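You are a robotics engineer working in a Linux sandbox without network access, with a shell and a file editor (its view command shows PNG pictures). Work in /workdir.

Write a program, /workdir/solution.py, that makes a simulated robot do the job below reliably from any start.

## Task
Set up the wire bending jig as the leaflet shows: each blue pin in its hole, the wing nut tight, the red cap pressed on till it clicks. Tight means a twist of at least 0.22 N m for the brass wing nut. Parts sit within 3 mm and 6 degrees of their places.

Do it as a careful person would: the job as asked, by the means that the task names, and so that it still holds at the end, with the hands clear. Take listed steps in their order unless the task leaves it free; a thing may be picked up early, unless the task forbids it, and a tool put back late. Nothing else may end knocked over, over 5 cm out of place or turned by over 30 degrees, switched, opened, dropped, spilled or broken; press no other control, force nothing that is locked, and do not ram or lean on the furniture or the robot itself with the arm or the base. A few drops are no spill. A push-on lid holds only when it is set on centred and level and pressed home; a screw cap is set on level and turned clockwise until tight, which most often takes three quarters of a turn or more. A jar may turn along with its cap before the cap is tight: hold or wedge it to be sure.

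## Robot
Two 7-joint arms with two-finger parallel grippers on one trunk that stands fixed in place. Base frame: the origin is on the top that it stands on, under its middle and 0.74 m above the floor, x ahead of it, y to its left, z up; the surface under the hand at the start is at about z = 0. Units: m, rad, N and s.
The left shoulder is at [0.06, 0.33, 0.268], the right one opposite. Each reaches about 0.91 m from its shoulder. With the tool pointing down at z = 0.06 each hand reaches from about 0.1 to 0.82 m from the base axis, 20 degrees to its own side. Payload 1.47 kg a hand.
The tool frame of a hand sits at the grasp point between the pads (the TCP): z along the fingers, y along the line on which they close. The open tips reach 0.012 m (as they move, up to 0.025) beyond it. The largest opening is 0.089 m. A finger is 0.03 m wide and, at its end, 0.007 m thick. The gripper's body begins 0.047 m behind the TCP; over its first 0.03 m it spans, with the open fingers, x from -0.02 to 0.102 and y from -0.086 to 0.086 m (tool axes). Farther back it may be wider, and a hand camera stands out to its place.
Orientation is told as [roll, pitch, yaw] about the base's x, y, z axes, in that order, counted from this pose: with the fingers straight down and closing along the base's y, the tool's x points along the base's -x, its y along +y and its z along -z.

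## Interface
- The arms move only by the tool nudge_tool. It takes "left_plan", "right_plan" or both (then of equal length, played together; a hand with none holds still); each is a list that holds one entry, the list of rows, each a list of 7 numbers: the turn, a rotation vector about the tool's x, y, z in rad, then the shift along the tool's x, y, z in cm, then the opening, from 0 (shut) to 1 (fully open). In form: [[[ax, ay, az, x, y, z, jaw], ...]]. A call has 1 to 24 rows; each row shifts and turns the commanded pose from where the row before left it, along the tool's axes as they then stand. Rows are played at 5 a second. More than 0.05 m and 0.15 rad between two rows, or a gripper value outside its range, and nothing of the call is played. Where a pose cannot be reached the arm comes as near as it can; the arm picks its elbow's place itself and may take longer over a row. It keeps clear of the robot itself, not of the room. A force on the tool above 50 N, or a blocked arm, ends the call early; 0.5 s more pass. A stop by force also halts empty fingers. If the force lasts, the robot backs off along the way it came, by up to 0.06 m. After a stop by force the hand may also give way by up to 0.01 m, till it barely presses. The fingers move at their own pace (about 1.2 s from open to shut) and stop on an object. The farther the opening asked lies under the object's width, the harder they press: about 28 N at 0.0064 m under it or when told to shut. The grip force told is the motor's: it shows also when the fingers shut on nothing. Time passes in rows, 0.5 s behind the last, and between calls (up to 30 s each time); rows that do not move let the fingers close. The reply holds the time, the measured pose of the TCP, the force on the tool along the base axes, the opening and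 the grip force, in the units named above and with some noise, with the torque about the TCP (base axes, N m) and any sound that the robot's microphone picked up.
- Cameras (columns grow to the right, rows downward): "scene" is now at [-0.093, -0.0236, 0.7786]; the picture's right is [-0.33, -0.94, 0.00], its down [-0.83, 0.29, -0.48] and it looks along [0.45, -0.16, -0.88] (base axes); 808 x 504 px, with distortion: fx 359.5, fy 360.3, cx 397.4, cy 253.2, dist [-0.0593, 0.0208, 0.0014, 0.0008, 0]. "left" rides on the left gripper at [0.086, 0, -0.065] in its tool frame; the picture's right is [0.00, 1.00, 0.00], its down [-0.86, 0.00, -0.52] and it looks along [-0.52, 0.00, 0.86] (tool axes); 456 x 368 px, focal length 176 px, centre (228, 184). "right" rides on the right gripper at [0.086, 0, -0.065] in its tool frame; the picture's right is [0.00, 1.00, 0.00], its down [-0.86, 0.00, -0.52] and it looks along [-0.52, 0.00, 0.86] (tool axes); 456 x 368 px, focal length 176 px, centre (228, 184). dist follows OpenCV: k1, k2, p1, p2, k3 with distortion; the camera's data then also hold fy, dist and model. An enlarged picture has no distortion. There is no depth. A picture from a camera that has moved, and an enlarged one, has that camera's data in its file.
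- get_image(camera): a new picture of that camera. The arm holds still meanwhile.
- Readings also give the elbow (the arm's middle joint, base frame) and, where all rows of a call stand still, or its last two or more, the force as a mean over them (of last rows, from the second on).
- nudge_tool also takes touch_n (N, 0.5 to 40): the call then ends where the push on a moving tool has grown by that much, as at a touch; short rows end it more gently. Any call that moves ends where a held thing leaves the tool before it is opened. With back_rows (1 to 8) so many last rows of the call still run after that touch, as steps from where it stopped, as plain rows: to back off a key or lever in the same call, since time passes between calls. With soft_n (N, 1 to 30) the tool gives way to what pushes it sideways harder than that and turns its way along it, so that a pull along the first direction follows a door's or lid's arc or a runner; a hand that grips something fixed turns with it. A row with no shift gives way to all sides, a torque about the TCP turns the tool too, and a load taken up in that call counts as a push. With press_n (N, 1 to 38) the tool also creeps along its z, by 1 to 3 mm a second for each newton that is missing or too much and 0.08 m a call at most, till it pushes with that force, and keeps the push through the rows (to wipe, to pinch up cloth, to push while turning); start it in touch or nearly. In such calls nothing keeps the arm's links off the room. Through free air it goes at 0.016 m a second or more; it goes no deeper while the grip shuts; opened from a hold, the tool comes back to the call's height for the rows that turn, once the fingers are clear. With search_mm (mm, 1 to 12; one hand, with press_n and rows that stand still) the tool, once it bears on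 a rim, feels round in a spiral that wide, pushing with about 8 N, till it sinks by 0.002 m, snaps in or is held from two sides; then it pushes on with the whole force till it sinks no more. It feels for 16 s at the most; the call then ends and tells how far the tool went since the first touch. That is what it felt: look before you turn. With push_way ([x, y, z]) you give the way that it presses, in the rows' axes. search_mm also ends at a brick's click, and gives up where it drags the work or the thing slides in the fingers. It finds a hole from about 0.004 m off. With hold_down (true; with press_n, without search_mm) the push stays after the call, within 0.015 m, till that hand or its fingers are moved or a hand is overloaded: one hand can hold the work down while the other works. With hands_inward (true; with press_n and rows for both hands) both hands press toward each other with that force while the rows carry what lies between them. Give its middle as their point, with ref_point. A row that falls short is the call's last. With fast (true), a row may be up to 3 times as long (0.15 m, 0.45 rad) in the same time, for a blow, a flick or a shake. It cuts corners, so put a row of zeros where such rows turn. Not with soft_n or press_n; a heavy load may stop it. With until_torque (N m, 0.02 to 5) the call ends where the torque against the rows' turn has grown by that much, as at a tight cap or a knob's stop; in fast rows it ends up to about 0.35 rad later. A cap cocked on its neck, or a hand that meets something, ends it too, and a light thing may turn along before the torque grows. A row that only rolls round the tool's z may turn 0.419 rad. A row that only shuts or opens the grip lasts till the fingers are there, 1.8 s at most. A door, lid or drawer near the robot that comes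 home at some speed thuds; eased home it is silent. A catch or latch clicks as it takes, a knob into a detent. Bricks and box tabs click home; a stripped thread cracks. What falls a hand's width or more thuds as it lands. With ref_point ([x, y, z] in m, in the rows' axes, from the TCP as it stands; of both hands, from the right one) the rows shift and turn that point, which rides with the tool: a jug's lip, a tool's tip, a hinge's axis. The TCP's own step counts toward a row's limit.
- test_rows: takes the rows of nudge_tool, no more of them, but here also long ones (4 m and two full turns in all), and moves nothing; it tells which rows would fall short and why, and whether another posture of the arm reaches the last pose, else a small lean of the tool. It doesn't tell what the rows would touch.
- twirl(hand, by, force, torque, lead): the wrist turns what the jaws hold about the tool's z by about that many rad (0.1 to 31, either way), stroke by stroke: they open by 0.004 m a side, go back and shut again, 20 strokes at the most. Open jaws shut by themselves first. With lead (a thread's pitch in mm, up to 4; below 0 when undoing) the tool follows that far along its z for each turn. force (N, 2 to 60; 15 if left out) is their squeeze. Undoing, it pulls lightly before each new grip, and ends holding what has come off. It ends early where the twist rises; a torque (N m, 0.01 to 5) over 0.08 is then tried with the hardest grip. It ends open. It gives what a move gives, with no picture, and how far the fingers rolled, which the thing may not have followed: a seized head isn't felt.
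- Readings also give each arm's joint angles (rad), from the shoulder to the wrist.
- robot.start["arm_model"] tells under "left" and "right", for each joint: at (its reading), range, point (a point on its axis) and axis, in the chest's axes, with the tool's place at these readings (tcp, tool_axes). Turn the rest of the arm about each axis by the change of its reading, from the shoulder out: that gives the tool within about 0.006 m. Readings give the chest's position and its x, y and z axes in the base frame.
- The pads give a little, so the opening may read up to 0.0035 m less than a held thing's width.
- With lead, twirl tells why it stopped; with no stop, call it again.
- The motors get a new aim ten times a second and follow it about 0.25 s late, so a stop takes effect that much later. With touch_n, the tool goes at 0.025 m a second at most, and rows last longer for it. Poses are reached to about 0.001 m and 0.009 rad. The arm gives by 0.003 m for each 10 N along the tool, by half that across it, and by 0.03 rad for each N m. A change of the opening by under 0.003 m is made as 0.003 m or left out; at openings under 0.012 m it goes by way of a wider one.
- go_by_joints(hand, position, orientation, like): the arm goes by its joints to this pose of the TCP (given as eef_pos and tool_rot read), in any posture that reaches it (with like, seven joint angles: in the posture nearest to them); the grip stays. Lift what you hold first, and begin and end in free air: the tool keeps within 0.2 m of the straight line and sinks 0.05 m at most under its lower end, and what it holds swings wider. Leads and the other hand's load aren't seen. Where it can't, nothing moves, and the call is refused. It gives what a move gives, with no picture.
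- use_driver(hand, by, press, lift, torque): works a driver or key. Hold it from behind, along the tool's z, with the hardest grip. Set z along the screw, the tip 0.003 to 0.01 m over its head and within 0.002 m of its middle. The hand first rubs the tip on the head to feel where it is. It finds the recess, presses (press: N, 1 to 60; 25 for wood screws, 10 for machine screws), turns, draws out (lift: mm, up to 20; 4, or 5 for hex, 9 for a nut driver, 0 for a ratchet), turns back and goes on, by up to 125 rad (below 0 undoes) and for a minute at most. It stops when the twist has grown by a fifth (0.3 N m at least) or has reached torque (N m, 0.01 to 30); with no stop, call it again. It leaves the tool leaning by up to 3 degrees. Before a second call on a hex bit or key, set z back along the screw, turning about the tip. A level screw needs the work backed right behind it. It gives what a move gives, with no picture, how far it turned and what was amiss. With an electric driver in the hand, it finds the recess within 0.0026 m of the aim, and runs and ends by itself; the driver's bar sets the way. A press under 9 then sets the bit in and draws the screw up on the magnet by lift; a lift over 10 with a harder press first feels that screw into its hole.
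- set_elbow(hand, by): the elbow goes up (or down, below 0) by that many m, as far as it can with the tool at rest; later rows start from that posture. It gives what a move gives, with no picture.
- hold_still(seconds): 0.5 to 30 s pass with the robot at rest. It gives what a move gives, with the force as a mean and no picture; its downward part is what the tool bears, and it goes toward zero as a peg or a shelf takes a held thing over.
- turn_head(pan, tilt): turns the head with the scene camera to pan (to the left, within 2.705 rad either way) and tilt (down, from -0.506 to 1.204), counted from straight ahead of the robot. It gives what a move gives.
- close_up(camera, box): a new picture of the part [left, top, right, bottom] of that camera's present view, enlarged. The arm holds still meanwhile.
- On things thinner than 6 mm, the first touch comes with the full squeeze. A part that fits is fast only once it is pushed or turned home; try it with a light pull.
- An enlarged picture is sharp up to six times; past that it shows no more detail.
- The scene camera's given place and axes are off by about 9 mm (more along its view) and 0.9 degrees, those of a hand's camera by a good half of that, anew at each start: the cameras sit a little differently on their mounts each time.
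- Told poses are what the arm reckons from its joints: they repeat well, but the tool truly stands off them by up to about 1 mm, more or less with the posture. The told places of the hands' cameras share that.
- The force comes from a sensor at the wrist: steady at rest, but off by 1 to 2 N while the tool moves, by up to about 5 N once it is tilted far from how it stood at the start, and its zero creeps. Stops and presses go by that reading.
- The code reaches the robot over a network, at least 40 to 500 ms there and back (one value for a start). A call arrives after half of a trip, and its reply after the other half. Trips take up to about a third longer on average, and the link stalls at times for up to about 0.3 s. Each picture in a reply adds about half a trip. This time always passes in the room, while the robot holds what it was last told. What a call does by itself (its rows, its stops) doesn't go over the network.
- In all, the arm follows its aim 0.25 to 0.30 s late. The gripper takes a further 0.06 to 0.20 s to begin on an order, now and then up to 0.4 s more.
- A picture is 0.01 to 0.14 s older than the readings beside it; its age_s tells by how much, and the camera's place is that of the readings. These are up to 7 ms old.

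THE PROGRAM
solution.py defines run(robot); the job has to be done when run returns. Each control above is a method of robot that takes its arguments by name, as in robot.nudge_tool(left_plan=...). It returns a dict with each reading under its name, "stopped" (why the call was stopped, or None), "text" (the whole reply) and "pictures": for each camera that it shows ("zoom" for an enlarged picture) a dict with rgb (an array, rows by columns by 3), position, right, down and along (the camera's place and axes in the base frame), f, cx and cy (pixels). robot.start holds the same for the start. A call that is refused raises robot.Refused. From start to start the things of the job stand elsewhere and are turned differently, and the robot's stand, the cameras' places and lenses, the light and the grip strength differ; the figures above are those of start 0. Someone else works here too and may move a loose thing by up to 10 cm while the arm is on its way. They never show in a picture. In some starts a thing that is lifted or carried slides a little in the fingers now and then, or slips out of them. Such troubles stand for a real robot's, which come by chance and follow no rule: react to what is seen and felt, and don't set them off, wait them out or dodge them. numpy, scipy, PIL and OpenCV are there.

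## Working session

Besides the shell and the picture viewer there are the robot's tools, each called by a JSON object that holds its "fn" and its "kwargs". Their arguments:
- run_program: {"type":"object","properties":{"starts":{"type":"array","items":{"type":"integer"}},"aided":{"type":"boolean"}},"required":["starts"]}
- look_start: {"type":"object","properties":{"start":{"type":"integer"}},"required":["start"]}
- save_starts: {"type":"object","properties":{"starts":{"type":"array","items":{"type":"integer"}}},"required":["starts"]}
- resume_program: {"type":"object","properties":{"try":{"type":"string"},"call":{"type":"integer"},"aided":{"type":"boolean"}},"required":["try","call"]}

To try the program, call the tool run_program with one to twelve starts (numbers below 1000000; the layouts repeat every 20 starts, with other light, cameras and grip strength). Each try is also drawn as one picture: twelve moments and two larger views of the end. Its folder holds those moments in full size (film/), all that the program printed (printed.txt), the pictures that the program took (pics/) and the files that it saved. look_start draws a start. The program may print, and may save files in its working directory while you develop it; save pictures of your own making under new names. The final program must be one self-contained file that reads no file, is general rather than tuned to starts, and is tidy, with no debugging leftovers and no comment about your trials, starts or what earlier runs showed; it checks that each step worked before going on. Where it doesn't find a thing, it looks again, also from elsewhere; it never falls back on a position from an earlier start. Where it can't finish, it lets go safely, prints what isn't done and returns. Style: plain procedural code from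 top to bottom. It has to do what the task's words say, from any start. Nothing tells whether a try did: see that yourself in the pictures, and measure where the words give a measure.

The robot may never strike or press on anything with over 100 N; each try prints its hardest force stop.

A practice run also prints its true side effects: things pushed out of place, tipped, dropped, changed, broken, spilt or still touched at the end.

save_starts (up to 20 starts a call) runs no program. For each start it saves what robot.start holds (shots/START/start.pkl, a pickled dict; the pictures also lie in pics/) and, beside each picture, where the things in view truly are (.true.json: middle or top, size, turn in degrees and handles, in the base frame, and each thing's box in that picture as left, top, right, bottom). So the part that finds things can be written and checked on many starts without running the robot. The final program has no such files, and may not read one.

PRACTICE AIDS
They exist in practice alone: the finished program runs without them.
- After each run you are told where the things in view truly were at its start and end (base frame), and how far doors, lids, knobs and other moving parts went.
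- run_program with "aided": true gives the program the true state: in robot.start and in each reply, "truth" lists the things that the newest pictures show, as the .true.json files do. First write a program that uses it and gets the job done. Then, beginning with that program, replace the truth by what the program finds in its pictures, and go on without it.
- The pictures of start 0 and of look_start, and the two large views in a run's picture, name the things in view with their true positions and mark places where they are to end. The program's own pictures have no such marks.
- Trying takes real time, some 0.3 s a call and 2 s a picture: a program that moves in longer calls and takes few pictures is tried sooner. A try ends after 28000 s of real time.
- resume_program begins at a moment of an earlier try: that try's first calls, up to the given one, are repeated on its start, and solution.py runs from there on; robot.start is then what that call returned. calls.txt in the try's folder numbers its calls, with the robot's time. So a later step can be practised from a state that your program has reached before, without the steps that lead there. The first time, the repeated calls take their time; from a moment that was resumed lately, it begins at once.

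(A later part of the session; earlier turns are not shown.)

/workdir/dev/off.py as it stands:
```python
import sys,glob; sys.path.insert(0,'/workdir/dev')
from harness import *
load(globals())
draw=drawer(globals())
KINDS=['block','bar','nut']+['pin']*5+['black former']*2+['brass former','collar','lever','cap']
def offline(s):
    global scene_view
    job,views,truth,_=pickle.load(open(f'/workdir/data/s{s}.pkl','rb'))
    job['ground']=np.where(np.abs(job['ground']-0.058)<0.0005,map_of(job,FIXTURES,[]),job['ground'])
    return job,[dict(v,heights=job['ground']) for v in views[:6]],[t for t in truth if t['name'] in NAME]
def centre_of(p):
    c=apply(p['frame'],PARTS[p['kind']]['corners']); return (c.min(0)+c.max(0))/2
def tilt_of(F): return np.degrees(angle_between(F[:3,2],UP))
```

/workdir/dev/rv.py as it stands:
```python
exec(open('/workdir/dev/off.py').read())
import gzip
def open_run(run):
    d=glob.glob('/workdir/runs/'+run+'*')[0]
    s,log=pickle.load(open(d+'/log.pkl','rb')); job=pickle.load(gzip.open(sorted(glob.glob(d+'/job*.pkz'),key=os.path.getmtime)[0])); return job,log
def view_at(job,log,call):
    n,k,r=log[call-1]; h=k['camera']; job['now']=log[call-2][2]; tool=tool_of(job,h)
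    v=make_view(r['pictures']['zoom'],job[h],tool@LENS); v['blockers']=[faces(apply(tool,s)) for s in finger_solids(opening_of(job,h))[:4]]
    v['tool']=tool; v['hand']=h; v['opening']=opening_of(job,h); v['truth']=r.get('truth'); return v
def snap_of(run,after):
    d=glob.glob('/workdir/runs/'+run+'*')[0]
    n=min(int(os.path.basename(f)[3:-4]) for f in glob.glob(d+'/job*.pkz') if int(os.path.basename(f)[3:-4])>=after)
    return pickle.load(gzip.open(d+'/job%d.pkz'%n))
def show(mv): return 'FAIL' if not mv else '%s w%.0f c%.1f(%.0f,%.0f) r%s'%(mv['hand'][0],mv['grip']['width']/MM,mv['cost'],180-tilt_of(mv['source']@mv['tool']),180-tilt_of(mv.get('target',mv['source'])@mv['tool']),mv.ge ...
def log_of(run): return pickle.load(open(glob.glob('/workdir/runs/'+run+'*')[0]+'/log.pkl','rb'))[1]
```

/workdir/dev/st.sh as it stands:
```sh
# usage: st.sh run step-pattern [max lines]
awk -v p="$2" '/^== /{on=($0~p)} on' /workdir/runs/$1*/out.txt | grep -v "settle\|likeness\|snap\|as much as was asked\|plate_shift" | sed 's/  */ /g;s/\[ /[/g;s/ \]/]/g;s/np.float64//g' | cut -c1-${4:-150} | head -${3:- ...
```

```bash
cd /workdir && sed -n 1760,2210p solution.py
```

```text
    set_jaw(job, hand, WIDEST if foot_room(job, hover[None], [WIDEST])[0] > 0.012 else move["grip"]["opening"])
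    if not travel(job, hand, hover, solve(arm, hover[None])[0][0], room_of(job)):
        return False
    view = hand_view(job, hand, middle_of(model, source), min(model["radius"] + 0.025, 0.12), heights_of(job, part))
    seen = settle(model, source, [view], [0.05, 0.05, 0.05, 2 * MM, 2 * MM, 0.7 * MM])[0]
    if likeness(model, seen, [view], 0.35) < 0.5 or apart(seen, source) > 4 * MM or turn_apart(model, seen, source) > 0.2:
        return False
    goal = shifted(source @ move["tool"], seen[:3, 3] - source[:3, 3])
    arm["release"] = move["grip"]["opening"]
    set_jaw(job, hand, arm["release"])
    if slide(job, hand, shifted(goal, 0.045 * way)):
        slide(job, hand, goal, 0.005, touch_n=6)
    if apart(tool_of(job, hand), goal) < 2.5 * MM:
        set_jaw(job, hand, 0.0)
        arm["held"], arm["hold"], part["frame"] = part, inverse(move["tool"]), None
        lifted = holding(job, hand) and rise(job, hand, 0.055, 0.01, touch_n=15)
        if lifted and check_hold(job, hand):
            return True
        if holding(job, hand):
            slide(job, hand, goal, 0.005, touch_n=5)
        part["frame"] = source
    job["refused"].append((hand, goal))
    let_go(job, hand)
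    return False


def push_clear(job, part):
    """Push a part that lies by an arm's foot toward the open with the shut fingertips, and see where it has got to.
    Tells whether there was such a push to try."""
    origin = part["frame"]
    push = plan_push(job, part) if length(from_foot(job, origin[:3, 3])) < 0.135 else None
    if push is None:
        return False
    hand, start = push["hand"], push["tool"]
    hover = shifted(start, 0.05 * ways_up(job, start[None], [0.0])[0][0])
    part["fails"] += 1
    job["refused"].append((hand, start))
    set_jaw(job, hand, 0.0)
    if not travel(job, hand, hover, solve(job[hand], hover[None])[0][0], room_of(job)):
        return True
    slide(job, hand, start, 0.005, touch_n=6)
    if apart(tool_of(job, hand), start) < 4 * MM:
        slide(job, hand, shifted(start, push["step"]), 0.005, touch_n=6)
    way = unit(push["step"])
    gone = max((tool_of(job, hand) - start)[:3, 3] @ way - 5 * MM, 0.0)
    slide(job, hand, shifted(job[hand]["aim"], -3 * MM * way), touch_n=6)
    rise(job, hand, 0.06, 0.01)
    for share in (1, 0.5, 0):
        part["frame"] = shifted(origin, share * gone * way)
        if inspect(job, part):
            break
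    if part["frame"] is not None and apart(part["frame"], origin) > 8 * MM:
        part["fails"], part["rest"], job["refused"] = 0, np.inf, []
    return True


def check_hold(job, hand):
    """Measure how the part lies in the fingers, where it may have slid; tells whether it shows there."""
    arm = job[hand]
    if not holding(job, hand):
        return False
    model, tool = PARTS[arm["held"]["kind"]], tool_of(job, hand)
    view = hand_view(job, hand, middle_of(model, tool @ arm["hold"]), min(model["radius"] + 0.016, 0.1))
    tool = view["told"] @ inverse(LENS)
    own = dict(view, camera=LENS @ arm["mount"], blockers=finger_blockers(np.eye(4), opening_of(job, hand)))
    seen, share = settle(model, arm["hold"], [own], [0.02, 0.1, 0.02, 2 * MM, 0.5 * MM, 1.5 * MM])
    if share < 0.7:
        guesses = inverse(tool) @ np.array(search(model, [view], apply(tool, arm["hold"][:3, 3]), 0.014))
        fits = [settle(model, refine(model, guess, [own], (4, 3, 2, 1.4, 1)), [own], [0.3] * 3 + [8 * MM] * 3) for guess in guesses]
        seen, share = max(fits + [(seen, share)], key=lambda fit: fit[1] - 0.3 * turn_apart(model, fit[0], arm["hold"]) - 12 * apart(fit[0], arm["hold"]))
    if share > 0.55:
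        arm["hold"] = nearest_equal(model, seen, arm["hold"])
    return holding(job, hand) and share > 0.55


def plate_shift(job, hand, target):
    """The small motion that takes the plate from its mapped pose to where the hand sees it in its present posture."""
    sight_plate(job, [hand_view(job, hand, (target + apply(job["plate"], hole(2, 2))) / 2, 0.12, heights_of(job))])
    return job["sighted"] @ inverse(job["plate"])


def handiest(job, hand, targets, room):
    """The one of a part's target poses that the hand can best bring it to as it now holds it, or None."""
    arm = job[hand]
    tools = targets @ inverse(arm["hold"])
    lean = angle_between(tools[:, :3, 2], -UP)
    fine = np.flatnonzero(lean < STEEPEST + 0.15)
    if not len(fine):
        return None
    openings = round(opening_of(job, hand), 3), arm["release"]
    costs = (reach_costs(job, hand, tools[fine], room, openings)[0] + lean[fine] ** 2 + drop_costs(targets)[fine]
             + clearance_costs(room, shifted(tools[fine], 2 * MM * UP), *gripper_points(*openings)) + 0.5 * apart(tools[fine], arm["aim"]))
    return targets[fine[costs.argmin()]] if np.isfinite(costs.min()) else None


def line_up(job, hand, targets, height):
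    """Bring the held part to that height over one of targets; returns the tool's pose with the part there, or None."""
    arm, room = job[hand], room_of(job)
    for _ in range(4):
        target = handiest(job, hand, targets, room) if holding(job, hand) else None
        if target is None:
            return None
        hover = shifted(target @ inverse(arm["hold"]), (height + 0.015) * UP)
        if not travel(job, hand, hover, solve(arm, hover[None])[0][0], room) or not check_hold(job, hand):
            continue
        model, now = PARTS[arm["held"]["kind"]], hover @ arm["hold"]
        if turn_apart(model, now, target) < 0.06 and apart(now, shifted(target, (height + 0.015) * UP)) < 3 * MM:
            wanted = nearest_equal(model, target, now)
            if on_plate(job, target):
                wanted = plate_shift(job, hand, target[:3, 3]) @ wanted
            goal = wanted @ inverse(arm["hold"])
            if slide(job, hand, shifted(goal, height * UP)):
                return goal
    return None


def set_down(job, hand, rests):
    """Put the held part down in the first of these attitudes that can be had; tells whether it could."""
    part = job[hand]["held"]
    for rest in rests:
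        goal = line_up(job, hand, resting_poses(job, part, rest, room_of(job)), 0.03) if holding(job, hand) else None
        if goal is not None:
            slide(job, hand, shifted(goal, -5 * MM * UP), 0.003, touch_n=4)
            let_go(job, hand)
            part["rest"] = next((rank for rank, other in enumerate(PARTS[part["kind"]]["rests"]) if other is rest), np.inf)
            return True
    return False


def put_aside(job, hand):
    """Free the hand: set down what it holds, if need be just as it lies in the fingers or on whatever is under it."""
    arm = job[hand]
    if holding(job, hand) and not set_down(job, hand, [*PARTS[arm["held"]["kind"]]["rests"], (arm["aim"] @ arm["hold"])[:3, :3]]):
        if holding(job, hand):
            room = room_of(job)
            spot = min(free_spots(job, arm["held"]), key=lambda spot: length(spot - arm["points"][0]))
            over = pose(spot + 0.09 * UP, facing(np.arctan2(*(spot - arm["points"][0])[1::-1])))
            travel(job, hand, over, solve(arm, over[None])[0][0], room)
            slide(job, hand, pose(arm["aim"][:3, 3] * [1, 1, 0], arm["aim"][:3, :3]), 0.005, touch_n=4)
        let_go(job, hand)


# ---------------------------------------------------------------- fitting a part

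TIGHT = 0.3
WRIST_END = 2.2


def height_over(job, hand, goal):
    return tool_of(job, hand)[2, 3] - goal[2, 3]


def downhill(job, hand):
    """The way to push so that the tool goes straight down: under load the arm gives outward as well as upward."""
    return unit(0.2 * unit((job[hand]["points"][0] - job[hand]["aim"][:3, 3]) * [1, 1, 0]) - UP)


def press(job, hand, force, rows, way=-UP, **options):
    """Push down with that force for so many rows."""
    play(job, hand, np.zeros((rows, 6)), press_n=force, push_way=(way @ job[hand]["aim"][:3, :3]).tolist(), **options)
    job[hand]["aim"] = tool_of(job, hand)


def insert(job, hand, targets, short=0.0):
    """Lower the held part into its place, or to short (m) over it; returns the tool's pose with the part home, or None."""
    for _ in range(3):
        goal = line_up(job, hand, targets, 0.04)
        if goal is None:
            return None
        slide(job, hand, shifted(goal, -2 * MM * UP), 0.003, touch_n=8)
        if holding(job, hand) and height_over(job, hand, goal) > short + 3 * MM:
            press(job, hand, 10, 3, search_mm=3)
        if holding(job, hand) and height_over(job, hand, goal) < short + 3 * MM:
            return goal
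        rise(job, hand, 0.055 - height_over(job, hand, goal), 0.005)
    return None


def winding(arm, angles):
    """The angle of the wrist's last joint, counted clockwise as seen from behind the tool."""
    return angles[..., 6] * np.sign(arm["axes"][6] @ arm["tool"][:3, 2])


def twist(job, hand, centre, angle, step=0.14, **options):
    """Turn the tool clockwise about the vertical through centre; tells whether it went all the way."""
    count = int(np.ceil(abs(angle) / step))
    turning = pose(centre, about("z", -angle / count)) @ pose(-centre)
    row = inverse(job[hand]["aim"]) @ turning @ job[hand]["aim"]
    stopped = play(job, hand, [[*turn_of(row[:3, :3]), *row[:3, 3].round(6)]] * count, **options)["stopped"]
    job[hand]["aim"] = tool_of(job, hand) if stopped or "press_n" in options else np.linalg.matrix_power(turning, count) @ job[hand]["aim"]
    return not stopped


def start_nut(job, hand, seat):
    """Set the held nut on the stud with the wrist wound back, turn it into the thread and let go; tells whether it got there."""
    arm = job[hand]
    wound = winding(arm, solve(arm, (seat @ inverse(arm["hold"]))[None])[0][0])
    goal = insert(job, hand, (seat @ pose(axes=about("z", wound + WRIST_END)))[None], 8 * MM)
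    if goal is not None:
        for _ in range(2):
            stroke = np.clip(WRIST_END - winding(arm, joints_of(job, hand)), 0.1, WRIST_END)
            twist(job, hand, (goal @ arm["hold"])[:3, 3], stroke, press_n=4, until_torque=TIGHT)
        let_go(job, hand)
    return goal is not None


def screw_down(job, part, seat):
    """Turn the nut on the stud by its hub, half a turn at a time, until it resists twice; tells whether it did."""
    grip, room = PARTS["nut"]["grips"][0], room_of(job)
    wings = pose(seat[:3, 3], about("z", np.arctan2(*part["frame"][1::-1, 0])))
    tools = equals(PARTS["nut"], wings) @ pose((fingertip(grip["width"]) - 3.5 * MM) * UP, DOWNWARD)
    ways = []
    for hand in HANDS:
        costs, angles = reach_costs(job, hand, shifted(tools, 0.05 * UP), room)
        costs += np.abs(winding(job[hand], angles) - WRIST_END + np.pi / 2) + 3 * job[hand]["parked"]
        ways += [(cost, hand, tool, posture) for cost, tool, posture in zip(costs, tools, angles)]
    _, hand, tool, angles = min(ways, key=lambda way: way[0])
    if not travel(job, hand, shifted(tool, 0.05 * UP), angles, room):
        return False
    arm, tool, resisted = job[hand], plate_shift(job, hand, seat[:3, 3]) @ tool, 0
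    centre, arm["release"] = tool[:3, 3], 52 * MM
    set_jaw(job, hand, arm["release"])
    if not (slide(job, hand, shifted(tool, 0.04 * UP)) and slide(job, hand, tool, 0.005, touch_n=6)):
        resisted = -1
    for _ in range(24):
        if resisted in (-1, 2):
            break
        set_jaw(job, hand, 0.0)
        stroke = np.clip(WRIST_END - winding(arm, joints_of(job, hand)), 0.6, 3.3)
        free = twist(job, hand, centre, min(stroke, 0.6) if resisted else stroke, 0.03 if resisted else 0.14, until_torque=TIGHT)
        resisted = -1 if opening_of(job, hand) < 10 * MM else 0 if free else resisted + 1
        set_jaw(job, hand, arm["release"])
        slide(job, hand, pose(centre, about("z", np.arctan2(*arm["aim"][1::-1, 1]) - np.pi / 2) @ DOWNWARD))
        if resisted < 2 and winding(arm, joints_of(job, hand)) > WRIST_END - 0.3:
            twist(job, hand, centre, -np.pi)
    part["frame"] = pose(seat[:3, 3], arm["aim"][:3, :3] @ DOWNWARD)
    let_go(job, hand)
    return resisted == 2


def start_cap(job, hand, seat):
    """Set the held cap on the post, press as hard as the grip bears and let go; tells whether it got there."""
    job["snapped"] = False
    goal = insert(job, hand, equals(PARTS["cap"], seat), 5 * MM)
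    if goal is not None:
        press(job, hand, 16, 8, downhill(job, hand))
        let_go(job, hand)
    return goal is not None


def press_home(job, seat):
    """Press the cap on the post with the shut fingertips, ever harder, until it snaps on; tells whether it did."""
    room = room_of(job)
    tools = pose(seat[:3, 3] + (8 * MM + fingertip(0.0)) * UP, facing(np.radians(np.arange(0, 360, 45))))
    ways = []
    for hand in HANDS:
        costs, angles = reach_costs(job, hand, shifted(tools, 0.04 * UP), room)
        costs += 3 * job[hand]["parked"] + 0.2 * np.abs(angles - joints_of(job, hand)).max(1)
        ways += [(cost, hand, tool, posture) for cost, tool, posture in zip(costs, tools, angles)]
    _, hand, tool, angles = min(ways, key=lambda way: way[0])
    if not travel(job, hand, shifted(tool, 0.04 * UP), angles, room):
        return False
    set_jaw(job, hand, 0.0)
    slide(job, hand, shifted(tool, -2 * MM * UP), 0.004, touch_n=5)
    for force in (20, 30, 38):
        if not job["snapped"]:
            press(job, hand, force, 8, downhill(job, hand))
    for _ in range(8):
        if not job["snapped"] and job["now"][hand + "_contact_force"][2] < 46:
            play(job, hand, [[0, 0, 0, *MM * downhill(job, hand) @ job[hand]["aim"][:3, :3]], [0] * 6])
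    job[hand]["aim"] = tool_of(job, hand)
    rise(job, hand, 0.06, 0.01)
    return job["snapped"]


def sits_at(model, frame, seat, above=2.5 * MM):
    """Whether a pose is that of a part at its seat, or at most that far above it."""
    offset = frame[:3, 3] - seat[:3, 3]
    return length(offset[:2]) < 2.5 * MM and -2.5 * MM < offset[2] < above and turn_apart(model, frame, seat) < 0.1


def shows_at(job, hand, part, seat):
    """Whether the hand's camera, from where it is, shows a part at that seat and the right way round."""
    model = PARTS[part["kind"]]
    set_jaw(job, hand, WIDEST)
    view = hand_view(job, hand, middle_of(model, seat), min(model["radius"] + 0.025, 0.12), heights_of(job, part))
    seen, share = settle(model, seat, [view], [0.03, 0.03, 0.1, MM, MM, 2 * MM])
    rival = max((way_round(model, seen @ twin, [view]) for twin in model.get("twins", ())), default=0)
    return share > 0.6 and sits_at(model, seen, seat) and rival < way_round(model, seen, [view]) + 5


def fit(job, hand, seat):
    """Bring the held part to its seat and let go; tells whether it is seen to need nothing more."""
    part = job[hand]["held"]
    model = PARTS[part["kind"]]
    if part["kind"] == "nut":
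        start_nut(job, hand, seat)
    elif part["kind"] == "cap":
        if start_cap(job, hand, seat) and job["snapped"]:
            return shows_at(job, hand, part, seat)
    elif insert(job, hand, equals(model, seat, True)) is not None:
        let_go(job, hand)
        return shows_at(job, hand, part, seat)
    put_aside(job, hand)
    return False


def finish(job, part, seat):
    """For a part that was just measured: None unless it is at or over its seat, else whether it could be made fast there."""
    model = PARTS[part["kind"]]
    if part["kind"] == "nut" and sits_at(dict(symmetry="round"), part["frame"], seat, 10 * MM):
        return screw_down(job, part, seat) and inspect(job, part) and sits_at(dict(symmetry="round"), part["frame"], seat, 1.5 * MM)
    if part["kind"] == "cap" and sits_at(dict(symmetry="ends"), part["frame"], seat, 6 * MM) and part["frame"][2, 2] > 0:
        snapped = job["snapped"] or press_home(job, seat)
        return inspect(job, part) and sits_at(model, part["frame"], seat, 2.5 * MM if snapped else 0.8 * MM)
    return sits_at(model, part["frame"], seat) or None


# ---------------------------------------------------------------- the job

def look_for(job, kind, thoroughly):
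    """Find a part of that kind from the head, and failing that with the hands."""
    survey(job, SURE - 0.15 if thoroughly else DOUBTFUL)
    if not spares_of(job, kind):
        sweep(job, kind)
    if not spares_of(job, kind):
        job["mirages"].clear()


def shift_part(job, part, move):
    """Take a part and set it down as planned."""
    if pick(job, part, move):
        set_down(job, move["hand"], PARTS[part["kind"]]["rests"][move["rest"]:])
        put_aside(job, move["hand"])
    else:
        part["fails"] += 1


def move_away(job, part):
    """Take a part that is in the way to a free spot, if it can be had."""
    part["fails"], part["rest"] = part["fails"] + 1, np.inf
    move = plan_move(job, part) if inspect(job, part) else None
    if move is not None:
        shift_part(job, part, move)


def in_the_way(job, part):
    """The loose parts that lie on the plate at none of their seats, and the neighbours of a part that could not be taken."""
    def astray(other):
        seats = [job["plate"] @ place for _, kind, place in STEPS if kind == other["kind"]]
        return on_plate(job, other["frame"]) and apart(np.array(seats), other["frame"]).min() > 0.01

    def crowding(other):
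        return part["fails"] > 1 and not on_plate(job, other["frame"]) and apart(other["frame"], part["frame"]) < 0.06

    return [other for other in loose_parts(job) if other is not part and other["fails"] < 2 and (astray(other) or crowding(other))]


def attempt(job, part, place):
    """Bring a part one move nearer to its place on the plate; tells whether it is there and needs nothing more."""
    if not inspect(job, part):
        return False
    follow_plate(job)
    seat = job["plate"] @ place
    done = finish(job, part, seat)
    if done is not None:
        return done
    move = plan_move(job, part, seat)
    awkward = move is None or part["fails"] % 2 == 0 and (move["cost"] > 14 or part["fails"] > 0)
    if awkward and push_clear(job, part):
        return False
    if move is None:
        part["fails"], part["rest"] = part["fails"] + 2, np.inf
    elif move["rest"] is not None:
        shift_part(job, part, move)
    elif pick(job, part, move):
        return fit(job, move["hand"], seat)
    else:
        part["fails"] += 1
    return False


def do_step(job, name, kind, place):
    """Fit one part of that kind at its place on the plate; tells whether it is there."""
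    searches, job["refused"] = 0, []
    for _ in range(20):
        if job["stale"] or not spares_of(job, kind):
            look_for(job, kind, searches % 3 > 0)
            searches += 1
        if not spares_of(job, kind):
            continue
        part = min(spares_of(job, kind), key=lambda part: (apart(part["frame"], job["plate"] @ place) > 0.01, part["fails"],
                                                           not on_plate(job, part["frame"]), part["rest"], -abs(part["frame"][2, 2])))
        try:
            if in_the_way(job, part):
                move_away(job, in_the_way(job, part)[0])
            elif attempt(job, part, place):
                part["done"], part["frame"] = name, part["frame"] if kind == "nut" else job["plate"] @ place
                if kind == "nut":
                    print(f"The wing nut is down and resists a twist of {TIGHT} N m.")
                if kind == "cap":
                    print("The cap has clicked on." if job["snapped"] else "The cap is seen to be home, though no click was heard.")
                return True
        except job["robot"].Refused:
            clear_away(job)
            job["stale"] = True
    return False


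def open_steps(job):
    return [step for step in STEPS if all(part["done"] != step[0] for part in job["parts"])]


def review(job):
    """Look the jig over from the head and reopen the step of any part that no longer shows at its seat."""
    for hand in HANDS:
        park(job, hand)
    view = scene_view(job, job["plate"][:3, 3], 0.16)
    for part in job["parts"]:
        model, views = PARTS[part["kind"]], [dict(view, heights=heights_of(job, part))]
        found, missed = agreement(model, settle(model, part["frame"], views, [0.03] * 3 + [MM] * 3)[0], views)
        if missed > 2 * found + 20:
            part["done"] = None


def clear_away(job):
    """Free the hands and take them out of the way."""
    for hand in sorted(HANDS, key=lambda hand: job[hand]["parked"]):
        try:
            put_aside(job, hand)
            park(job, hand)
        except (RuntimeError, job["robot"].Refused) as trouble:
            print(f"The {hand} hand could not be cleared away: {trouble}")


def run(robot):
    job = new_job(robot)
    try:
        get_bearings(job)
        for _ in range(2):
            if open_steps(job) and all(do_step(job, *step) for step in open_steps(job)):
                review(job)
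    except (RuntimeError, robot.Refused) as trouble:
        print(f"Stopped: {trouble}")
    clear_away(job)
    left = [name for name, _, _ in open_steps(job)]
    print("Not done: " + "; ".join(left) if left else "The jig is set up as the leaflet shows.")
```

```bash
cd /workdir && for s in 162 164 167; do echo == $s; tail -42 runs/037_start$s/calls.txt | awk '{printf "%s:%s:%s  ", $1,$2,substr($4,1,5)}'; echo; done; cat dev/mkres.py | head -30; cat dev/sol_dev.py | head -60
```

```text
== 162
729:1346.5:close  730:1347.6:nudge  731:1351.3:nudge  732:1353.4:nudge  733:1355.1:nudge  734:1357.3:nudge  735:1358.5:hold_  736:1358.6:close  737:1361.8:go_by  738:1363.0:hold_  739:1363.1:close  740:1366.9:go_by  741:1368.0:hold_  742:1368.2:close  743:1371.8:go_by  744:1373.0:hold_  745:1373.1:close  746:1375.5:nudge  747:1376.3:nudge  748:1378.8:nudge  749:1380.7:nudge  750:1383.6:nudge  751:1384.7:hold_  752:1384.8:close  753:1386.9:go_by  754:1388.0:hold_  755:1388.1:close  756:1389.4:hold_  757:1389.5:close  758:1390.7:nudge  759:1394.1:nudge  760:1396.3:nudge  761:1398.4:nudge  762:1400.1:nudge  763:1401.0:nudge  764:1401.9:nudge  765:1404.2:nudge  766:1405.3:hold_  767:1405.4:close  768:1408.2:go_by  769:1410.9:go_by  770:1411.0:close  
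== 164
741:1327.4:nudge  742:1329.8:nudge  743:1331.6:nudge  744:1334.4:nudge  745:1335.4:hold_  746:1335.5:close  747:1337.1:go_by  748:1338.1:hold_  749:1338.2:close  750:1339.3:hold_  751:1339.4:close  752:1340.3:nudge  753:1343.6:nudge  754:1345.8:nudge  755:1348.2:nudge  756:1349.8:nudge  757:1350.6:nudge  758:1351.6:nudge  759:1353.0:go_by  760:1355.0:nudge  761:1356.0:hold_  762:1356.1:close  763:1359.7:go_by  764:1360.7:hold_  765:1360.8:close  766:1363.0:go_by  767:1365.4:nudge  768:1368.4:nudge  769:1370.5:nudge  770:1372.3:nudge  771:1373.1:nudge  772:1374.1:nudge  773:1375.4:go_by  774:1377.8:nudge  775:1378.8:hold_  776:1378.9:close  777:1382.4:go_by  778:1383.4:hold_  779:1383.5:close  780:1387.0:go_by  781:1389.4:go_by  782:1389.4:close  
== 167
621:1245.8:nudge  622:1247.8:nudge  623:1250.9:nudge  624:1252.2:hold_  625:1252.5:close  626:1254.7:go_by  627:1256.1:hold_  628:1256.4:close  629:1258.0:hold_  630:1258.3:close  631:1259.7:nudge  632:1263.5:nudge  633:1266.0:nudge  634:1268.1:nudge  635:1269.9:nudge  636:1271.0:nudge  637:1272.1:nudge  638:1273.5:go_by  639:1275.8:nudge  640:1277.2:hold_  641:1277.5:close  642:1282.1:go_by  643:1283.4:hold_  644:1283.7:close  645:1286.4:go_by  646:1289.2:nudge  647:1292.5:nudge  648:1294.9:nudge  649:1297.3:nudge  650:1299.4:nudge  651:1300.5:nudge  652:1302.0:nudge  653:1303.3:go_by  654:1306.1:nudge  655:1307.4:hold_  656:1307.7:close  657:1311.8:go_by  658:1313.2:hold_  659:1313.5:close  660:1317.4:go_by  661:1320.3:go_by  662:1320.6:close  
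import sys
open('/workdir/solution.py','w').write('''import sys,traceback; sys.path.insert(0,'/workdir/dev')
from harness import *
load(globals())
exec(open('/workdir/dev/trace.py').read())
def run(robot):
    robot=Proxy(robot)
    try:
        job=unsnap(robot,%r); job['ground']=np.maximum(job['ground'],map_of(job,[],[]))
        for step in open_steps(job)[:%d]: do_step(job,*step)
        clear_away(job)
    except Exception:
        say('CRASH',traceback.format_exc()[-900:])
    finally:
        robot.save()
'''%(sys.argv[1],int(sys.argv[2])))
import sys,traceback; sys.path.insert(0,'/workdir/dev')
from harness import *
load(globals())
exec(open('/workdir/dev/trace.py').read())
_run=run
def run(robot):
    robot=Proxy(robot)
    try:
        _run(robot); verdict(JOB[0])
    except Exception:
        say('CRASH',traceback.format_exc()[-900:])
    finally:
        robot.save()
```

```bash
cd /workdir && cat dev/harness.py | head -90; cat dev/trace.py | head -80; cat dev/cl.py
```

```text
import pickle,time,sys,os
SECTIONS=sorted(f for f in os.listdir('/workdir/src') if f.startswith('s') and f.endswith('.py'))
def load(G,upto=99):
    for f in SECTIONS:
        if int(f[1:3])<=upto: exec(compile(open('/workdir/src/'+f).read(),f,'exec'),G)
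    G['np'].set_printoptions(precision=3,suppress=True,linewidth=170)
class Proxy:
    def __init__(s,robot): s._r=robot; s.start=robot.start; s.Refused=robot.Refused; s.log=[]
    def __getattr__(s,name):
        def f(**k):
            try: r=getattr(s._r,name)(**k)
            except s.Refused as e:
                s.log.append((name,k,str(e))); say('REFUSED',name,str(e)[:300]); raise
            s.log.append((name,k,r))
            if r.get('stopped'): say('  stop #%d'%len(s.log),name,r['stopped'].split(';')[0][8:130])
            return r
        return f
    def save(s): pickle.dump((s.start,s.log),open('log.pkl','wb'))
_out=[None]
def say(*a):
    if _out[0] is None: _out[0]=open('out.txt','w')
    print(*a,file=_out[0],flush=True)
NAME={'blue forming pin':'pin','large black former':'black former','small brass former':'brass former','white pivot collar':'collar','red pivot cap':'cap','yellow stop block':'block','green clamp bar':'bar','brass wing nut':'nut','bending lever':'lever'}
def drawer(G):
    np,cv2=G['np'],G['cv2']
    def draw(model,frame,view,scale=2,img=None,colour=(255,0,255)):
        if img is None: img=cv2.resize(np.clip((view['colours']-10)*(130/view['colours'].mean()),0,255).astype(np.uint8),None,fx=scale,fy=scale,interpolation=cv2.INTER_CUBIC)
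        if frame is None: return img
        i,o=G['visible_edges'](model,G['apply'](G['inverse'](frame),view['camera'][:3,3]))
        P=G['apply'](frame,model['at'][i]); k=G['unblocked'](view,P)
        for p,oo in zip(G['project'](view,P)[k],o[k]):
            cv2.circle(img,tuple(int(v) for v in np.clip((p+.5)*scale-.5,-999,9999)*16),12,colour if oo else (0,255,255),-1,cv2.LINE_AA,4)
        return img
    return draw
# wraps functions of the program with logging
JOB=[None]; _draw=drawer(globals()); _n=[0]; _depth=[0]
def calls(): return len(JOB[0]['robot'].log)
def last_truth():
    for n,k,r in JOB[0]['robot'].log[::-1]:
        if isinstance(r,dict) and r.get('truth'): return r['truth']
    return []
def truth_near(kind,at):
    ts=[t for t in last_truth() if NAME.get(t['name'])==kind]
    if not ts: return None
    t=min(ts,key=lambda t:length(np.array(t['centre'])-at)); return '%s t%s y%s'%(((np.array(t['centre'])-at)/MM).round(1),t.get('tilt',0),t.get('yaw'))
def centre(kind,F):
    c=apply(F,PARTS[kind]['corners']); return (c.min(0)+c.max(0))/2
def tilt_of(F): return np.degrees(angle_between(F[:3,2],UP))
def shot(tag,model,frames,views):
    ims=[]
    for v in views:
        im=None
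        for F,c in zip(frames,((255,0,255),(0,255,0))): im=_draw(model,F,v,1,im,c)
        ims.append(im)
    cv2.imwrite('d%03d_%s.jpg'%(calls(),tag.replace(' ','_')),np.hstack(ims)[...,::-1])
def kind_of(model): return next((k for k,m in PARTS.items() if m is model),'?')
def wrap(name,after):
    f=globals()[name]
    def g(*a,**k):
        t=time.time(); _depth[0]+=1
        try: r=f(*a,**k)
        finally: _depth[0]-=1
        m=after(r,*a,**k)
        if m is not None: say('#%d'%calls(),' '*_depth[0]+name,m,'%.0fs'%(time.time()-t) if time.time()-t>5 else '')
        return r
    globals()[name]=g
def _lik(r,model,frame,views,*a):
    who=sys._getframe(2).f_code.co_name
    if who in('spot_parts','survey','pick') or (who=='locate' and len(views)==1): return None
    shot(who+'_'+kind_of(model),model,[frame],views); return '%s %s %.2f'%(who,kind_of(model),r)
wrap('likeness',_lik)
wrap('survey',lambda r,job,*a:[p['kind'] for p in job['parts'] if p['frame'] is None])
wrap('inspect',lambda r,job,p:(p['kind'],r) if not r else '%s at %s tilt %.0f truth %s'%(p['kind'],p['frame'][:3,3].round(3),tilt_of(p['frame']),truth_near(p['kind'],centre(p['kind'],p['frame']))))
wrap('plan_move',lambda m,job,p,*a:'FAIL' if not m else '%s w%.0f cost %.1f lean %.0f,%.0f rest %s'%(m['hand'],m['grip']['width']/MM,m['cost'],180-tilt_of(m['source']@m['tool']),180-tilt_of(m.get('target',m['source'])@m['tool']),m['rest']))
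wrap('pick',lambda r,job,p,m:'%s open %.1f grip %.0f hold %s'%(r,opening_of(job,m['hand'])/MM,job['now'][m['hand']+'_gripper_force'],(job[m['hand']]['hold'][:3,3]/MM).round(1) if r else ''))
def _hold(r,job,h,*a):
    if r and job[h]['held'] is not None and np.abs(job[h]['hold'][1,3])<0.001 and _depth[0]>5: return None
    a=job[h]
    if a['held'] is None: return r
    F=tool_of(job,h)@a['hold']; return '%s hold %s tilt %.1f truth %s'%(r,(a['hold'][:3,3]/MM).round(1),tilt_of(F),truth_near(a['held']['kind'],centre(a['held']['kind'],F)))
wrap('check_hold',_hold)
wrap('plate_shift',lambda r,job,h,t:'%s %.2f'%(((apply(r,t)-t)/MM).round(1),np.degrees(turn_of(r[:3,:3])[2])))
wrap('travel',lambda r,job,h,*a:None if r else h+' failed')
wrap('line_up',lambda r,*a:None if r is not None else 'failed')
wrap('handiest',lambda r,*a:None if r is not None else 'none')
wrap('insert',lambda r,job,h,*a:'failed' if r is None else 'over %.1f'%(height_over(job,h,r)/MM))
wrap('press',lambda r,job,h,*a,**k:state(job,h)+' '+job['now']['text'].split('\n')[-1][:200] if 'search_mm' in k else None)
wrap('set_down',lambda r,*a:r)
wrap('fit',lambda r,job,h,place:'%s'%r)
def _agr(r,model,frame,views):
    who=sys._getframe(2).f_code.co_name
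    if who in('likeness','merit','<lambda>'): return None
    shot(who+'_'+kind_of(model),model,[frame],views); return '%s %s %.0f/%.0f'%(who,kind_of(model),*r)
def _set(r,model,frame,views,tol):
    who=sys._getframe(2).f_code.co_name
    if who=='locate' or (who=='check_hold' and tol[0]>0.1 ): return None
    shot(who+'_'+kind_of(model),model,[r[0]],views); return '%s %s %.2f d%s a%.1f'%(who,kind_of(model),r[1],((r[0]-frame)[:3,3]/MM).round(1),np.degrees(turn_apart(model,r[0],frame)))
wrap('settle',_set)
for _f in ('screw_down','press_home','move_away','sweep','finish'): wrap(_f,lambda r,*a:r)
import gzip
def snap():
    job=JOB[0]; j={k:v for k,v in job.items() if k not in('robot','now')}
    pickle.dump(j,gzip.open('job%d.pkz'%calls(),'wb',1)); say('#%d snap'%calls())
def unsnap(robot,path):
    job=pickle.load(gzip.open('/workdir/runs/'+path+'.pkz')); job['robot']=robot; job['now']=robot.start; JOB[0]=job; return job
def state(job,h):
    n=job['now']; return 'z %.1f F %s T %s open %.1f j7 %.2f %s'%((tool_of(job,h)[2,3]-PLATE_TOP)/MM,n[h+'_contact_force'],n[h+'_wrist_torque'],opening_of(job,h)/MM,joints_of(job,h)[6],[l[:150] for l in n['text'].split('\n') if 'sound' in l.lower() or 'click' in l.lower() or 'heard' in l.lower()])

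_ds=do_step
def do_step(job,name,*a):
    snap(); say('==',name,'t=%.0f'%job['now']['t']); t=time.time(); r=_ds(job,name,*a); say('#%d'%calls(),'STEP',name,r,'%.0fs'%(time.time()-t))
    if not r: FAILED.append(name); STEPS[:]=[s for s in STEPS if s[0]!=name]
    return True
FAILED=[]; ALL_STEPS=list(STEPS)
exec(open('/workdir/dev/rv.py').read())
log=log_of(sys.argv[1])
for rg in sys.argv[2:]:
    a,b=map(int,rg.split('-'))
    for i in range(a-1,b):
        n,k,r=log[i]; h=k.get('hand') or next((x.split('_')[0] for x in k if 'plan' in x),None)
        if isinstance(r,str): print(i+1,n,'REFUSED',r[:40]); continue
        if not h: continue
        want=(np.array(k['position'])-r[h+'_eef_pos'])/MM if 'position' in k else np.array(k[h+'_plan'][0])[:,3:6].sum(0)*10
        extra=[l[l.find('row'):][:110] for l in r['text'].split('\n') if 'out of reach' in l]
        print(('%d %s %s %s %s at %s F%s o%.0f %s %s'%(i+1,n[:5],h[0],'d%.0f'%length(want),{a[:5]:b for a,b in k.items() if a in('touch_n','press_n')} or '',(np.array(r[h+'_eef_pos'])/MM).round().astype(int),np.round(r[h+'_contact_force']).astype(int),r[h+'_opening']/MM,(r['stopped'] or '')[:70],extra or '')).replace('  ',' ').replace('  ',' '))
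    print()
```

```bash
cd /workdir && cp dev/sol_dev.py solution.py
```

```text
(no output)
```

{"fn": "run_program", "kwargs": {"starts": [162,164], "aided": true}}

```text
start 162: the program ran to its end; ended at 1197 s after 657 calls; force stops 1, the hardest at 50 N; side effects: none; picture: runs/038_start162/film.png
truly, at the start (base frame, m): blue forming pin middle [0.471, 0.283, 0.02], turned -167.0 degrees; blue forming pin middle [0.45, 0.421, 0.034], turned -37.0 degrees; blue forming pin middle [0.332, 0.445, 0.034], turned -156.0 degrees; blue forming pin middle [0.36, 0.174, 0.034], turned -115.0 degrees; blue forming pin middle [0.464, 0.019, 0.034], turned 56.0 degrees; large black former middle [0.312, 0.203, 0.022], turned -119.0 degrees; large black former middle [0.202, 0.182, 0.022], turned -70.0 degrees; small brass former middle [0.193, 0.235, 0.022], turned 73.0 degrees; yellow stop block middle [0.12, 0.231, 0.015], turned 60.0 degrees; green clamp bar middle [0.182, -0.217, 0.024], turned 102.0 degrees; white pivot collar middle [0.168, -0.11, 0.019], turned 174.0 degrees; bending lever middle [0.4, -0.245, 0.028], turned 0.0 degrees; brass wing nut middle [0.14, -0.191, 0.008], turned 179.0 degrees; red pivot cap middle [0.276, -0.36, 0.022], turned 173.0 degrees; bending jig leaflet middle [0.595, 0.03, 0.133], turned -90.0 degrees; drilled jig plate middle [0.335, 0.03, 0.041], turned -90.0 degrees
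truly, at the end (base frame, m): blue forming pin middle [0.335, 0.0, 0.04], turned -15.0 degrees; blue forming pin middle [0.365, 0.09, 0.04], turned 168.0 degrees; blue forming pin middle [0.305, 0.03, 0.04], turned 87.0 degrees; blue forming pin middle [0.395, 0.06, 0.04], turned -44.0 degrees; blue forming pin middle [0.365, 0.03, 0.04], turned -86.0 degrees; large black former middle [0.365, 0.03, 0.044], turned 137.0 degrees; large black former middle [0.305, 0.031, 0.044], turned -170.0 degrees; small brass former middle [0.335, 0.001, 0.044], turned 123.0 degrees; yellow stop block middle [0.35, 0.12, 0.039], turned 90.0 degrees; green clamp bar middle [0.275, 0.076, 0.037], turned -92.0 degrees; white pivot collar middle [0.385, -0.05, 0.041], turned 101.0 degrees; bending lever middle [0.309, -0.049, 0.052], turned -90.0 degrees; brass wing nut middle [0.275, 0.09, 0.059], turned -7.0 degrees; red pivot cap middle [0.385, -0.05, 0.066], turned -104.0 degrees; orange work t-shirt middle [0.304, 0.608, 0.04], its own corners (two of the hem, then the upper outer ends) [[0.306, 0.726, 0.007], [0.315, 0.59, 0.001], [0.197, 0.707, 0.005], [0.37, 0.687, 0.001]], the middle of its top edge [0.284, 0.48, 0.01], 13% lying open
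The wing nut is down and resists a twist of 0.3 N m.
The cap has clicked on.
The jig is set up as the leaflet shows.

start 164: the program ran to its end; ended at 1386 s after 823 calls; force stops 0; side effects: none; picture: runs/038_start164/film.png
truly, at the start (base frame, m): blue forming pin middle [0.492, 0.295, 0.034], turned -110.0 degrees; blue forming pin middle [0.505, 0.36, 0.034], turned -56.0 degrees; blue forming pin middle [0.484, 0.397, 0.034], turned 134.0 degrees; blue forming pin middle [0.536, 0.162, 0.017], turned -163.0 degrees; blue forming pin middle [0.484, 0.143, 0.034], turned -2.0 degrees; large black former middle [0.179, 0.201, 0.008], turned 93.0 degrees; large black former middle [0.199, 0.351, 0.015], turned -87.0 degrees; small brass former middle [0.182, 0.007, 0.008], turned 43.0 degrees; yellow stop block middle [0.226, 0.289, 0.029], turned 119.0 degrees; green clamp bar middle [0.258, -0.29, 0.022], turned 29.0 degrees; white pivot collar middle [0.319, -0.318, 0.019], turned -39.0 degrees; bending lever middle [0.45, -0.245, 0.028], turned 0.0 degrees; brass wing nut middle [0.206, -0.209, 0.011], turned 135.0 degrees; red pivot cap middle [0.193, -0.149, 0.008], turned -54.0 degrees; drilled jig plate middle [0.385, 0.03, 0.041], turned -90.0 degrees; bending jig work board middle [0.365, 0.03, 0.014], turned -90.0 degrees
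truly, at the end (base frame, m): blue forming pin middle [0.415, 0.09, 0.04], turned -107.0 degrees; blue forming pin middle [0.415, 0.03, 0.04], turned 108.0 degrees; blue forming pin middle [0.355, 0.03, 0.04], turned 87.0 degrees; blue forming pin middle [0.385, 0.0, 0.04], turned -34.0 degrees; blue forming pin middle [0.445, 0.06, 0.04], turned 101.0 degrees; large black former middle [0.415, 0.03, 0.044], turned -76.0 degrees; large black former middle [0.355, 0.03, 0.044], turned -84.0 degrees; small brass former middle [0.386, 0.0, 0.044], turned -122.0 degrees; yellow stop block middle [0.4, 0.12, 0.039], turned -90.0 degrees; green clamp bar middle [0.325, 0.076, 0.037], turned -90.0 degrees; white pivot collar middle [0.435, -0.05, 0.041], turned -148.0 degrees; bending lever middle [0.359, -0.051, 0.052], turned -90.0 degrees; brass wing nut middle [0.325, 0.09, 0.059], turned -13.0 degrees; red pivot cap middle [0.435, -0.05, 0.066], turned -109.0 degrees
The left hand has lost the block.
The left hand has lost the bar.
The wing nut is down and resists a twist of 0.3 N m.
The left hand has lost the pin.
The cap has clicked on.
The jig is set up as the leaflet shows.
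```

```bash
cd /workdir && cp data/solution_037.py solution.py && python dev/dig.py 038; cat > dev/big.py <<'E'
exec(open('/workdir/dev/rv.py').read())
import glob
for d in sorted(glob.glob('/workdir/runs/%s_start*'%sys.argv[1])):
    name=d.split('/')[-1]
    try: log=log_of(name)
    except Exception as e: print(name,'no log'); continue
    for i,(n,k,r) in enumerate(log):
        if isinstance(r,str): continue
        s=r.get('stopped') or ''
        if '50 N' in s or 'exceed' in s or 'above' in s: print(name,i+1,n,{a:b for a,b in k.items() if 'plan' not in a and a!='like'},s[:200])
E
python dev/big.py 038; grep -h "stop #" runs/038_*/out.txt | sed 's/stop #[0-9]*//; s/[0-9.]\+/N/g' | cut -c1-110 | sort | uniq -c | sort -rn | head
```

```text
038_start162 block:v bar:Ssrh nut:ssf p44:h
      ok [] [] ['nut [ 0.1 -0.  -0.3] y-7.0 t0', 'lever [-0.6  0.8 -0. ] y-90.0 t0', 'cap [-0.1 -0.2  0. ] y-104.0 t0'] snaps True t=1195
038_start164 block:vDROPpv bar:DROPtIfvs nut:Ssssf p35:DROPpv p44:h near:rs collar:t lever:h cap:fh
      ok [] [] ['nut [-0.3 -0.1 -0.3] y-13.0 t0', 'lever [-0.8 -1.1 -0. ] y-90.0 t0', 'cap [-0.3 -0.1  0. ] y-109.0 t0'] snaps True t=1384
038_start162 152 nudge_tool {'press_n': 10, 'push_way': [0.597195441362392, 0.002406283664223591, 0.802092148456089], 'search_mm': 3} stopped in row 3 (left hand): the force on the tool passed its limit at 50 N (the readings are from after the stop); the commanded pose is now the measured one
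      9    nudge_tool in row N (left hand): the force on the tool changed by as much as was asked
      8    nudge_tool in row N (right hand): the force on the tool changed by as much as was asked
      4    nudge_tool in row N (right hand): the torque grew by the amount asked
      2    nudge_tool in row N (left hand): the held thing left the tool
      2    nudge_tool in row N (left hand): it sank and bears again, or is held from two sides
      1    nudge_tool in row N (right hand): it sank and bears again, or is held from two sides
      1    nudge_tool in row N (left hand): the force on the tool passed its limit at N N (the readings are from after
      1    go_by_joints (left hand): the held thing left the tool
```

```bash
cd /workdir && cmp solution.py data/solution_037.py && echo "solution.py = built file" ; python dev/cl.py 038_start162 140-165; sh dev/st.sh 038_start162 clamp 60 200
```

```text
solution.py = built file
140 nudge l d55 {'touch': 15} at [ 294 -164 96] F[ 0 0 -1] o52 
143 go_by_joints REFUSED it found no way there; nothing moved
144 go_by l d1 at [286 -50 132] F[ 0 0 -1] o52 
145 go_by l d1 at [257 77 119] F[ 0 0 -1] o52 
150 nudge l d14 at [258 76 105] F[ 0 0 -1] o52 
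151 nudge l d42 {'touch': 8} at [257 75 86] F[ 0 0 -1] o52 stopped in row 10 (left hand): the force on the tool changed by as muc 
152 nudge l d0 {'press': 10} at [258 77 64] F[1 0 0] o52 stopped in row 3 (left hand): the force on the tool passed its limit a 
153 nudge l d0 at [258 77 64] F[0 0 0] o66 
154 nudge l d50 at [258 77 115] F[0 0 0] o66 
155 nudge l d0 at [258 77 114] F[0 0 0] o89 
158 go_by l d1 at [ 156 -169 102] F[-1 0 0] o89 
161 go_by l d1 at [ 165 -155 108] F[0 0 0] o89 
164 go_by l d0 at [ 143 -192 85] F[0 0 0] o89 

== green clamp bar t=156
#99 inspect bar at [0.177 -0.218 0.024] tilt 90 truth [4.2 1.3 0.1] t90 y102.0 11s
#99 plan_move right w56 cost 7.8 lean 30,30 rest 2 8s
#114 check_hold True hold [5. -0. 20.5] tilt 89.8 truth [4.6 1.2 -0.2] t90 y102.0 
#114 pick True open 52.5 grip 24 hold [5. -0. 20.5] 27s
#114 set_down False 
#114 handiest none 
#114 line_up failed 
#114 handiest none 
#114 line_up failed 
#117 check_hold True hold [5. 0. 20.6] tilt 89.4 truth [4. 1.2 -0.] t90 y102.0 
#121 set_down True 13s
#128 inspect bar at [0.315 -0.159 0.024] tilt 90 truth [3.7 0.4 0.] t90 y101.0 11s
#128 plan_move left w52 cost 11.9 lean 52,38 rest None 
#142 check_hold True hold [-0.3 -0. 28.1] tilt 89.6 truth [2.9 1.1 0.5] t90 y101.0 
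#142 pick True open 51.9 grip 24 hold [-0.3 -0. 28.1] 25s
REFUSED go_by_joints it found no way there; nothing moved
#147 check_hold True hold [-0.7 -0.1 28.6] tilt 0.5 truth [-1.4 0.8 -0.4] t0 y-90.0 
 stop #152 nudge_tool in row 3 (left hand): the force on the tool passed its limit at 50 N (the readings are from after the stop)
#152 press z 28.0 F [1.0, -0.4, -0.5] T [-0.03, -0.04, 0.06] open 51.9 j7 -0.77 [] stopped in row 3 (left hand): the force on the tool passed its limit at 50 N (the readings are from after the stop); 
#152 insert over -1.2 31s
#157 fit True 36s
#157 STEP green clamp bar True 132s
```

```bash
cd /workdir && cat dev/rv.py | head -30; cat > dev/srch.py <<'E'
exec(open('/workdir/dev/rv.py').read())
import glob
for pre in sys.argv[1:]:
  for d in sorted(glob.glob('/workdir/runs/%s_start*'%pre)):
    name=d.split('/')[-1]
    try: log=log_of(name)
    except Exception as e: continue
    steps=[]
    import re
    for l in open(d+'/out.txt'):
        m=re.match(r'#(\d+) STEP (.*?) (True|False)',l)
        if m: steps.append((int(m[1]),m[2]))
    for i,(n,k,r) in enumerate(log):
        if isinstance(r,str): continue
        s=r.get('stopped') or ''
        if 'passed its limit' in s:
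            print(name,i+1,next((b for a,b in steps if a>i),'?'),n,{a:(np.round(b,2) if a=='push_way' else b) for a,b in k.items() if 'plan' not in a and a!='like'},s[8:100])
E
python dev/srch.py 030 031 032 033 035 036 038
```

```text
exec(open('/workdir/dev/off.py').read())
import gzip
def open_run(run):
    d=glob.glob('/workdir/runs/'+run+'*')[0]
    s,log=pickle.load(open(d+'/log.pkl','rb')); job=pickle.load(gzip.open(sorted(glob.glob(d+'/job*.pkz'),key=os.path.getmtime)[0])); return job,log
def view_at(job,log,call):
    n,k,r=log[call-1]; h=k['camera']; job['now']=log[call-2][2]; tool=tool_of(job,h)
    v=make_view(r['pictures']['zoom'],job[h],tool@LENS); v['blockers']=[faces(apply(tool,s)) for s in finger_solids(opening_of(job,h))[:4]]
    v['tool']=tool; v['hand']=h; v['opening']=opening_of(job,h); v['truth']=r.get('truth'); return v
def snap_of(run,after):
    d=glob.glob('/workdir/runs/'+run+'*')[0]
    n=min(int(os.path.basename(f)[3:-4]) for f in glob.glob(d+'/job*.pkz') if int(os.path.basename(f)[3:-4])>=after)
    return pickle.load(gzip.open(d+'/job%d.pkz'%n))
def show(mv): return 'FAIL' if not mv else '%s w%.0f c%.1f(%.0f,%.0f) r%s'%(mv['hand'][0],mv['grip']['width']/MM,mv['cost'],180-tilt_of(mv['source']@mv['tool']),180-tilt_of(mv.get('target',mv['source'])@mv['tool']),mv.get('rest'))
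def log_of(run): return pickle.load(open(glob.glob('/workdir/runs/'+run+'*')[0]+'/log.pkl','rb'))[1]
038_start162 152 green clamp bar nudge_tool {'press_n': 10, 'push_way': array([0.6, 0. , 0.8]), 'search_mm': 3} in row 3 (left hand): the force on the tool passed its limit at 50 N (the readings are from 
```

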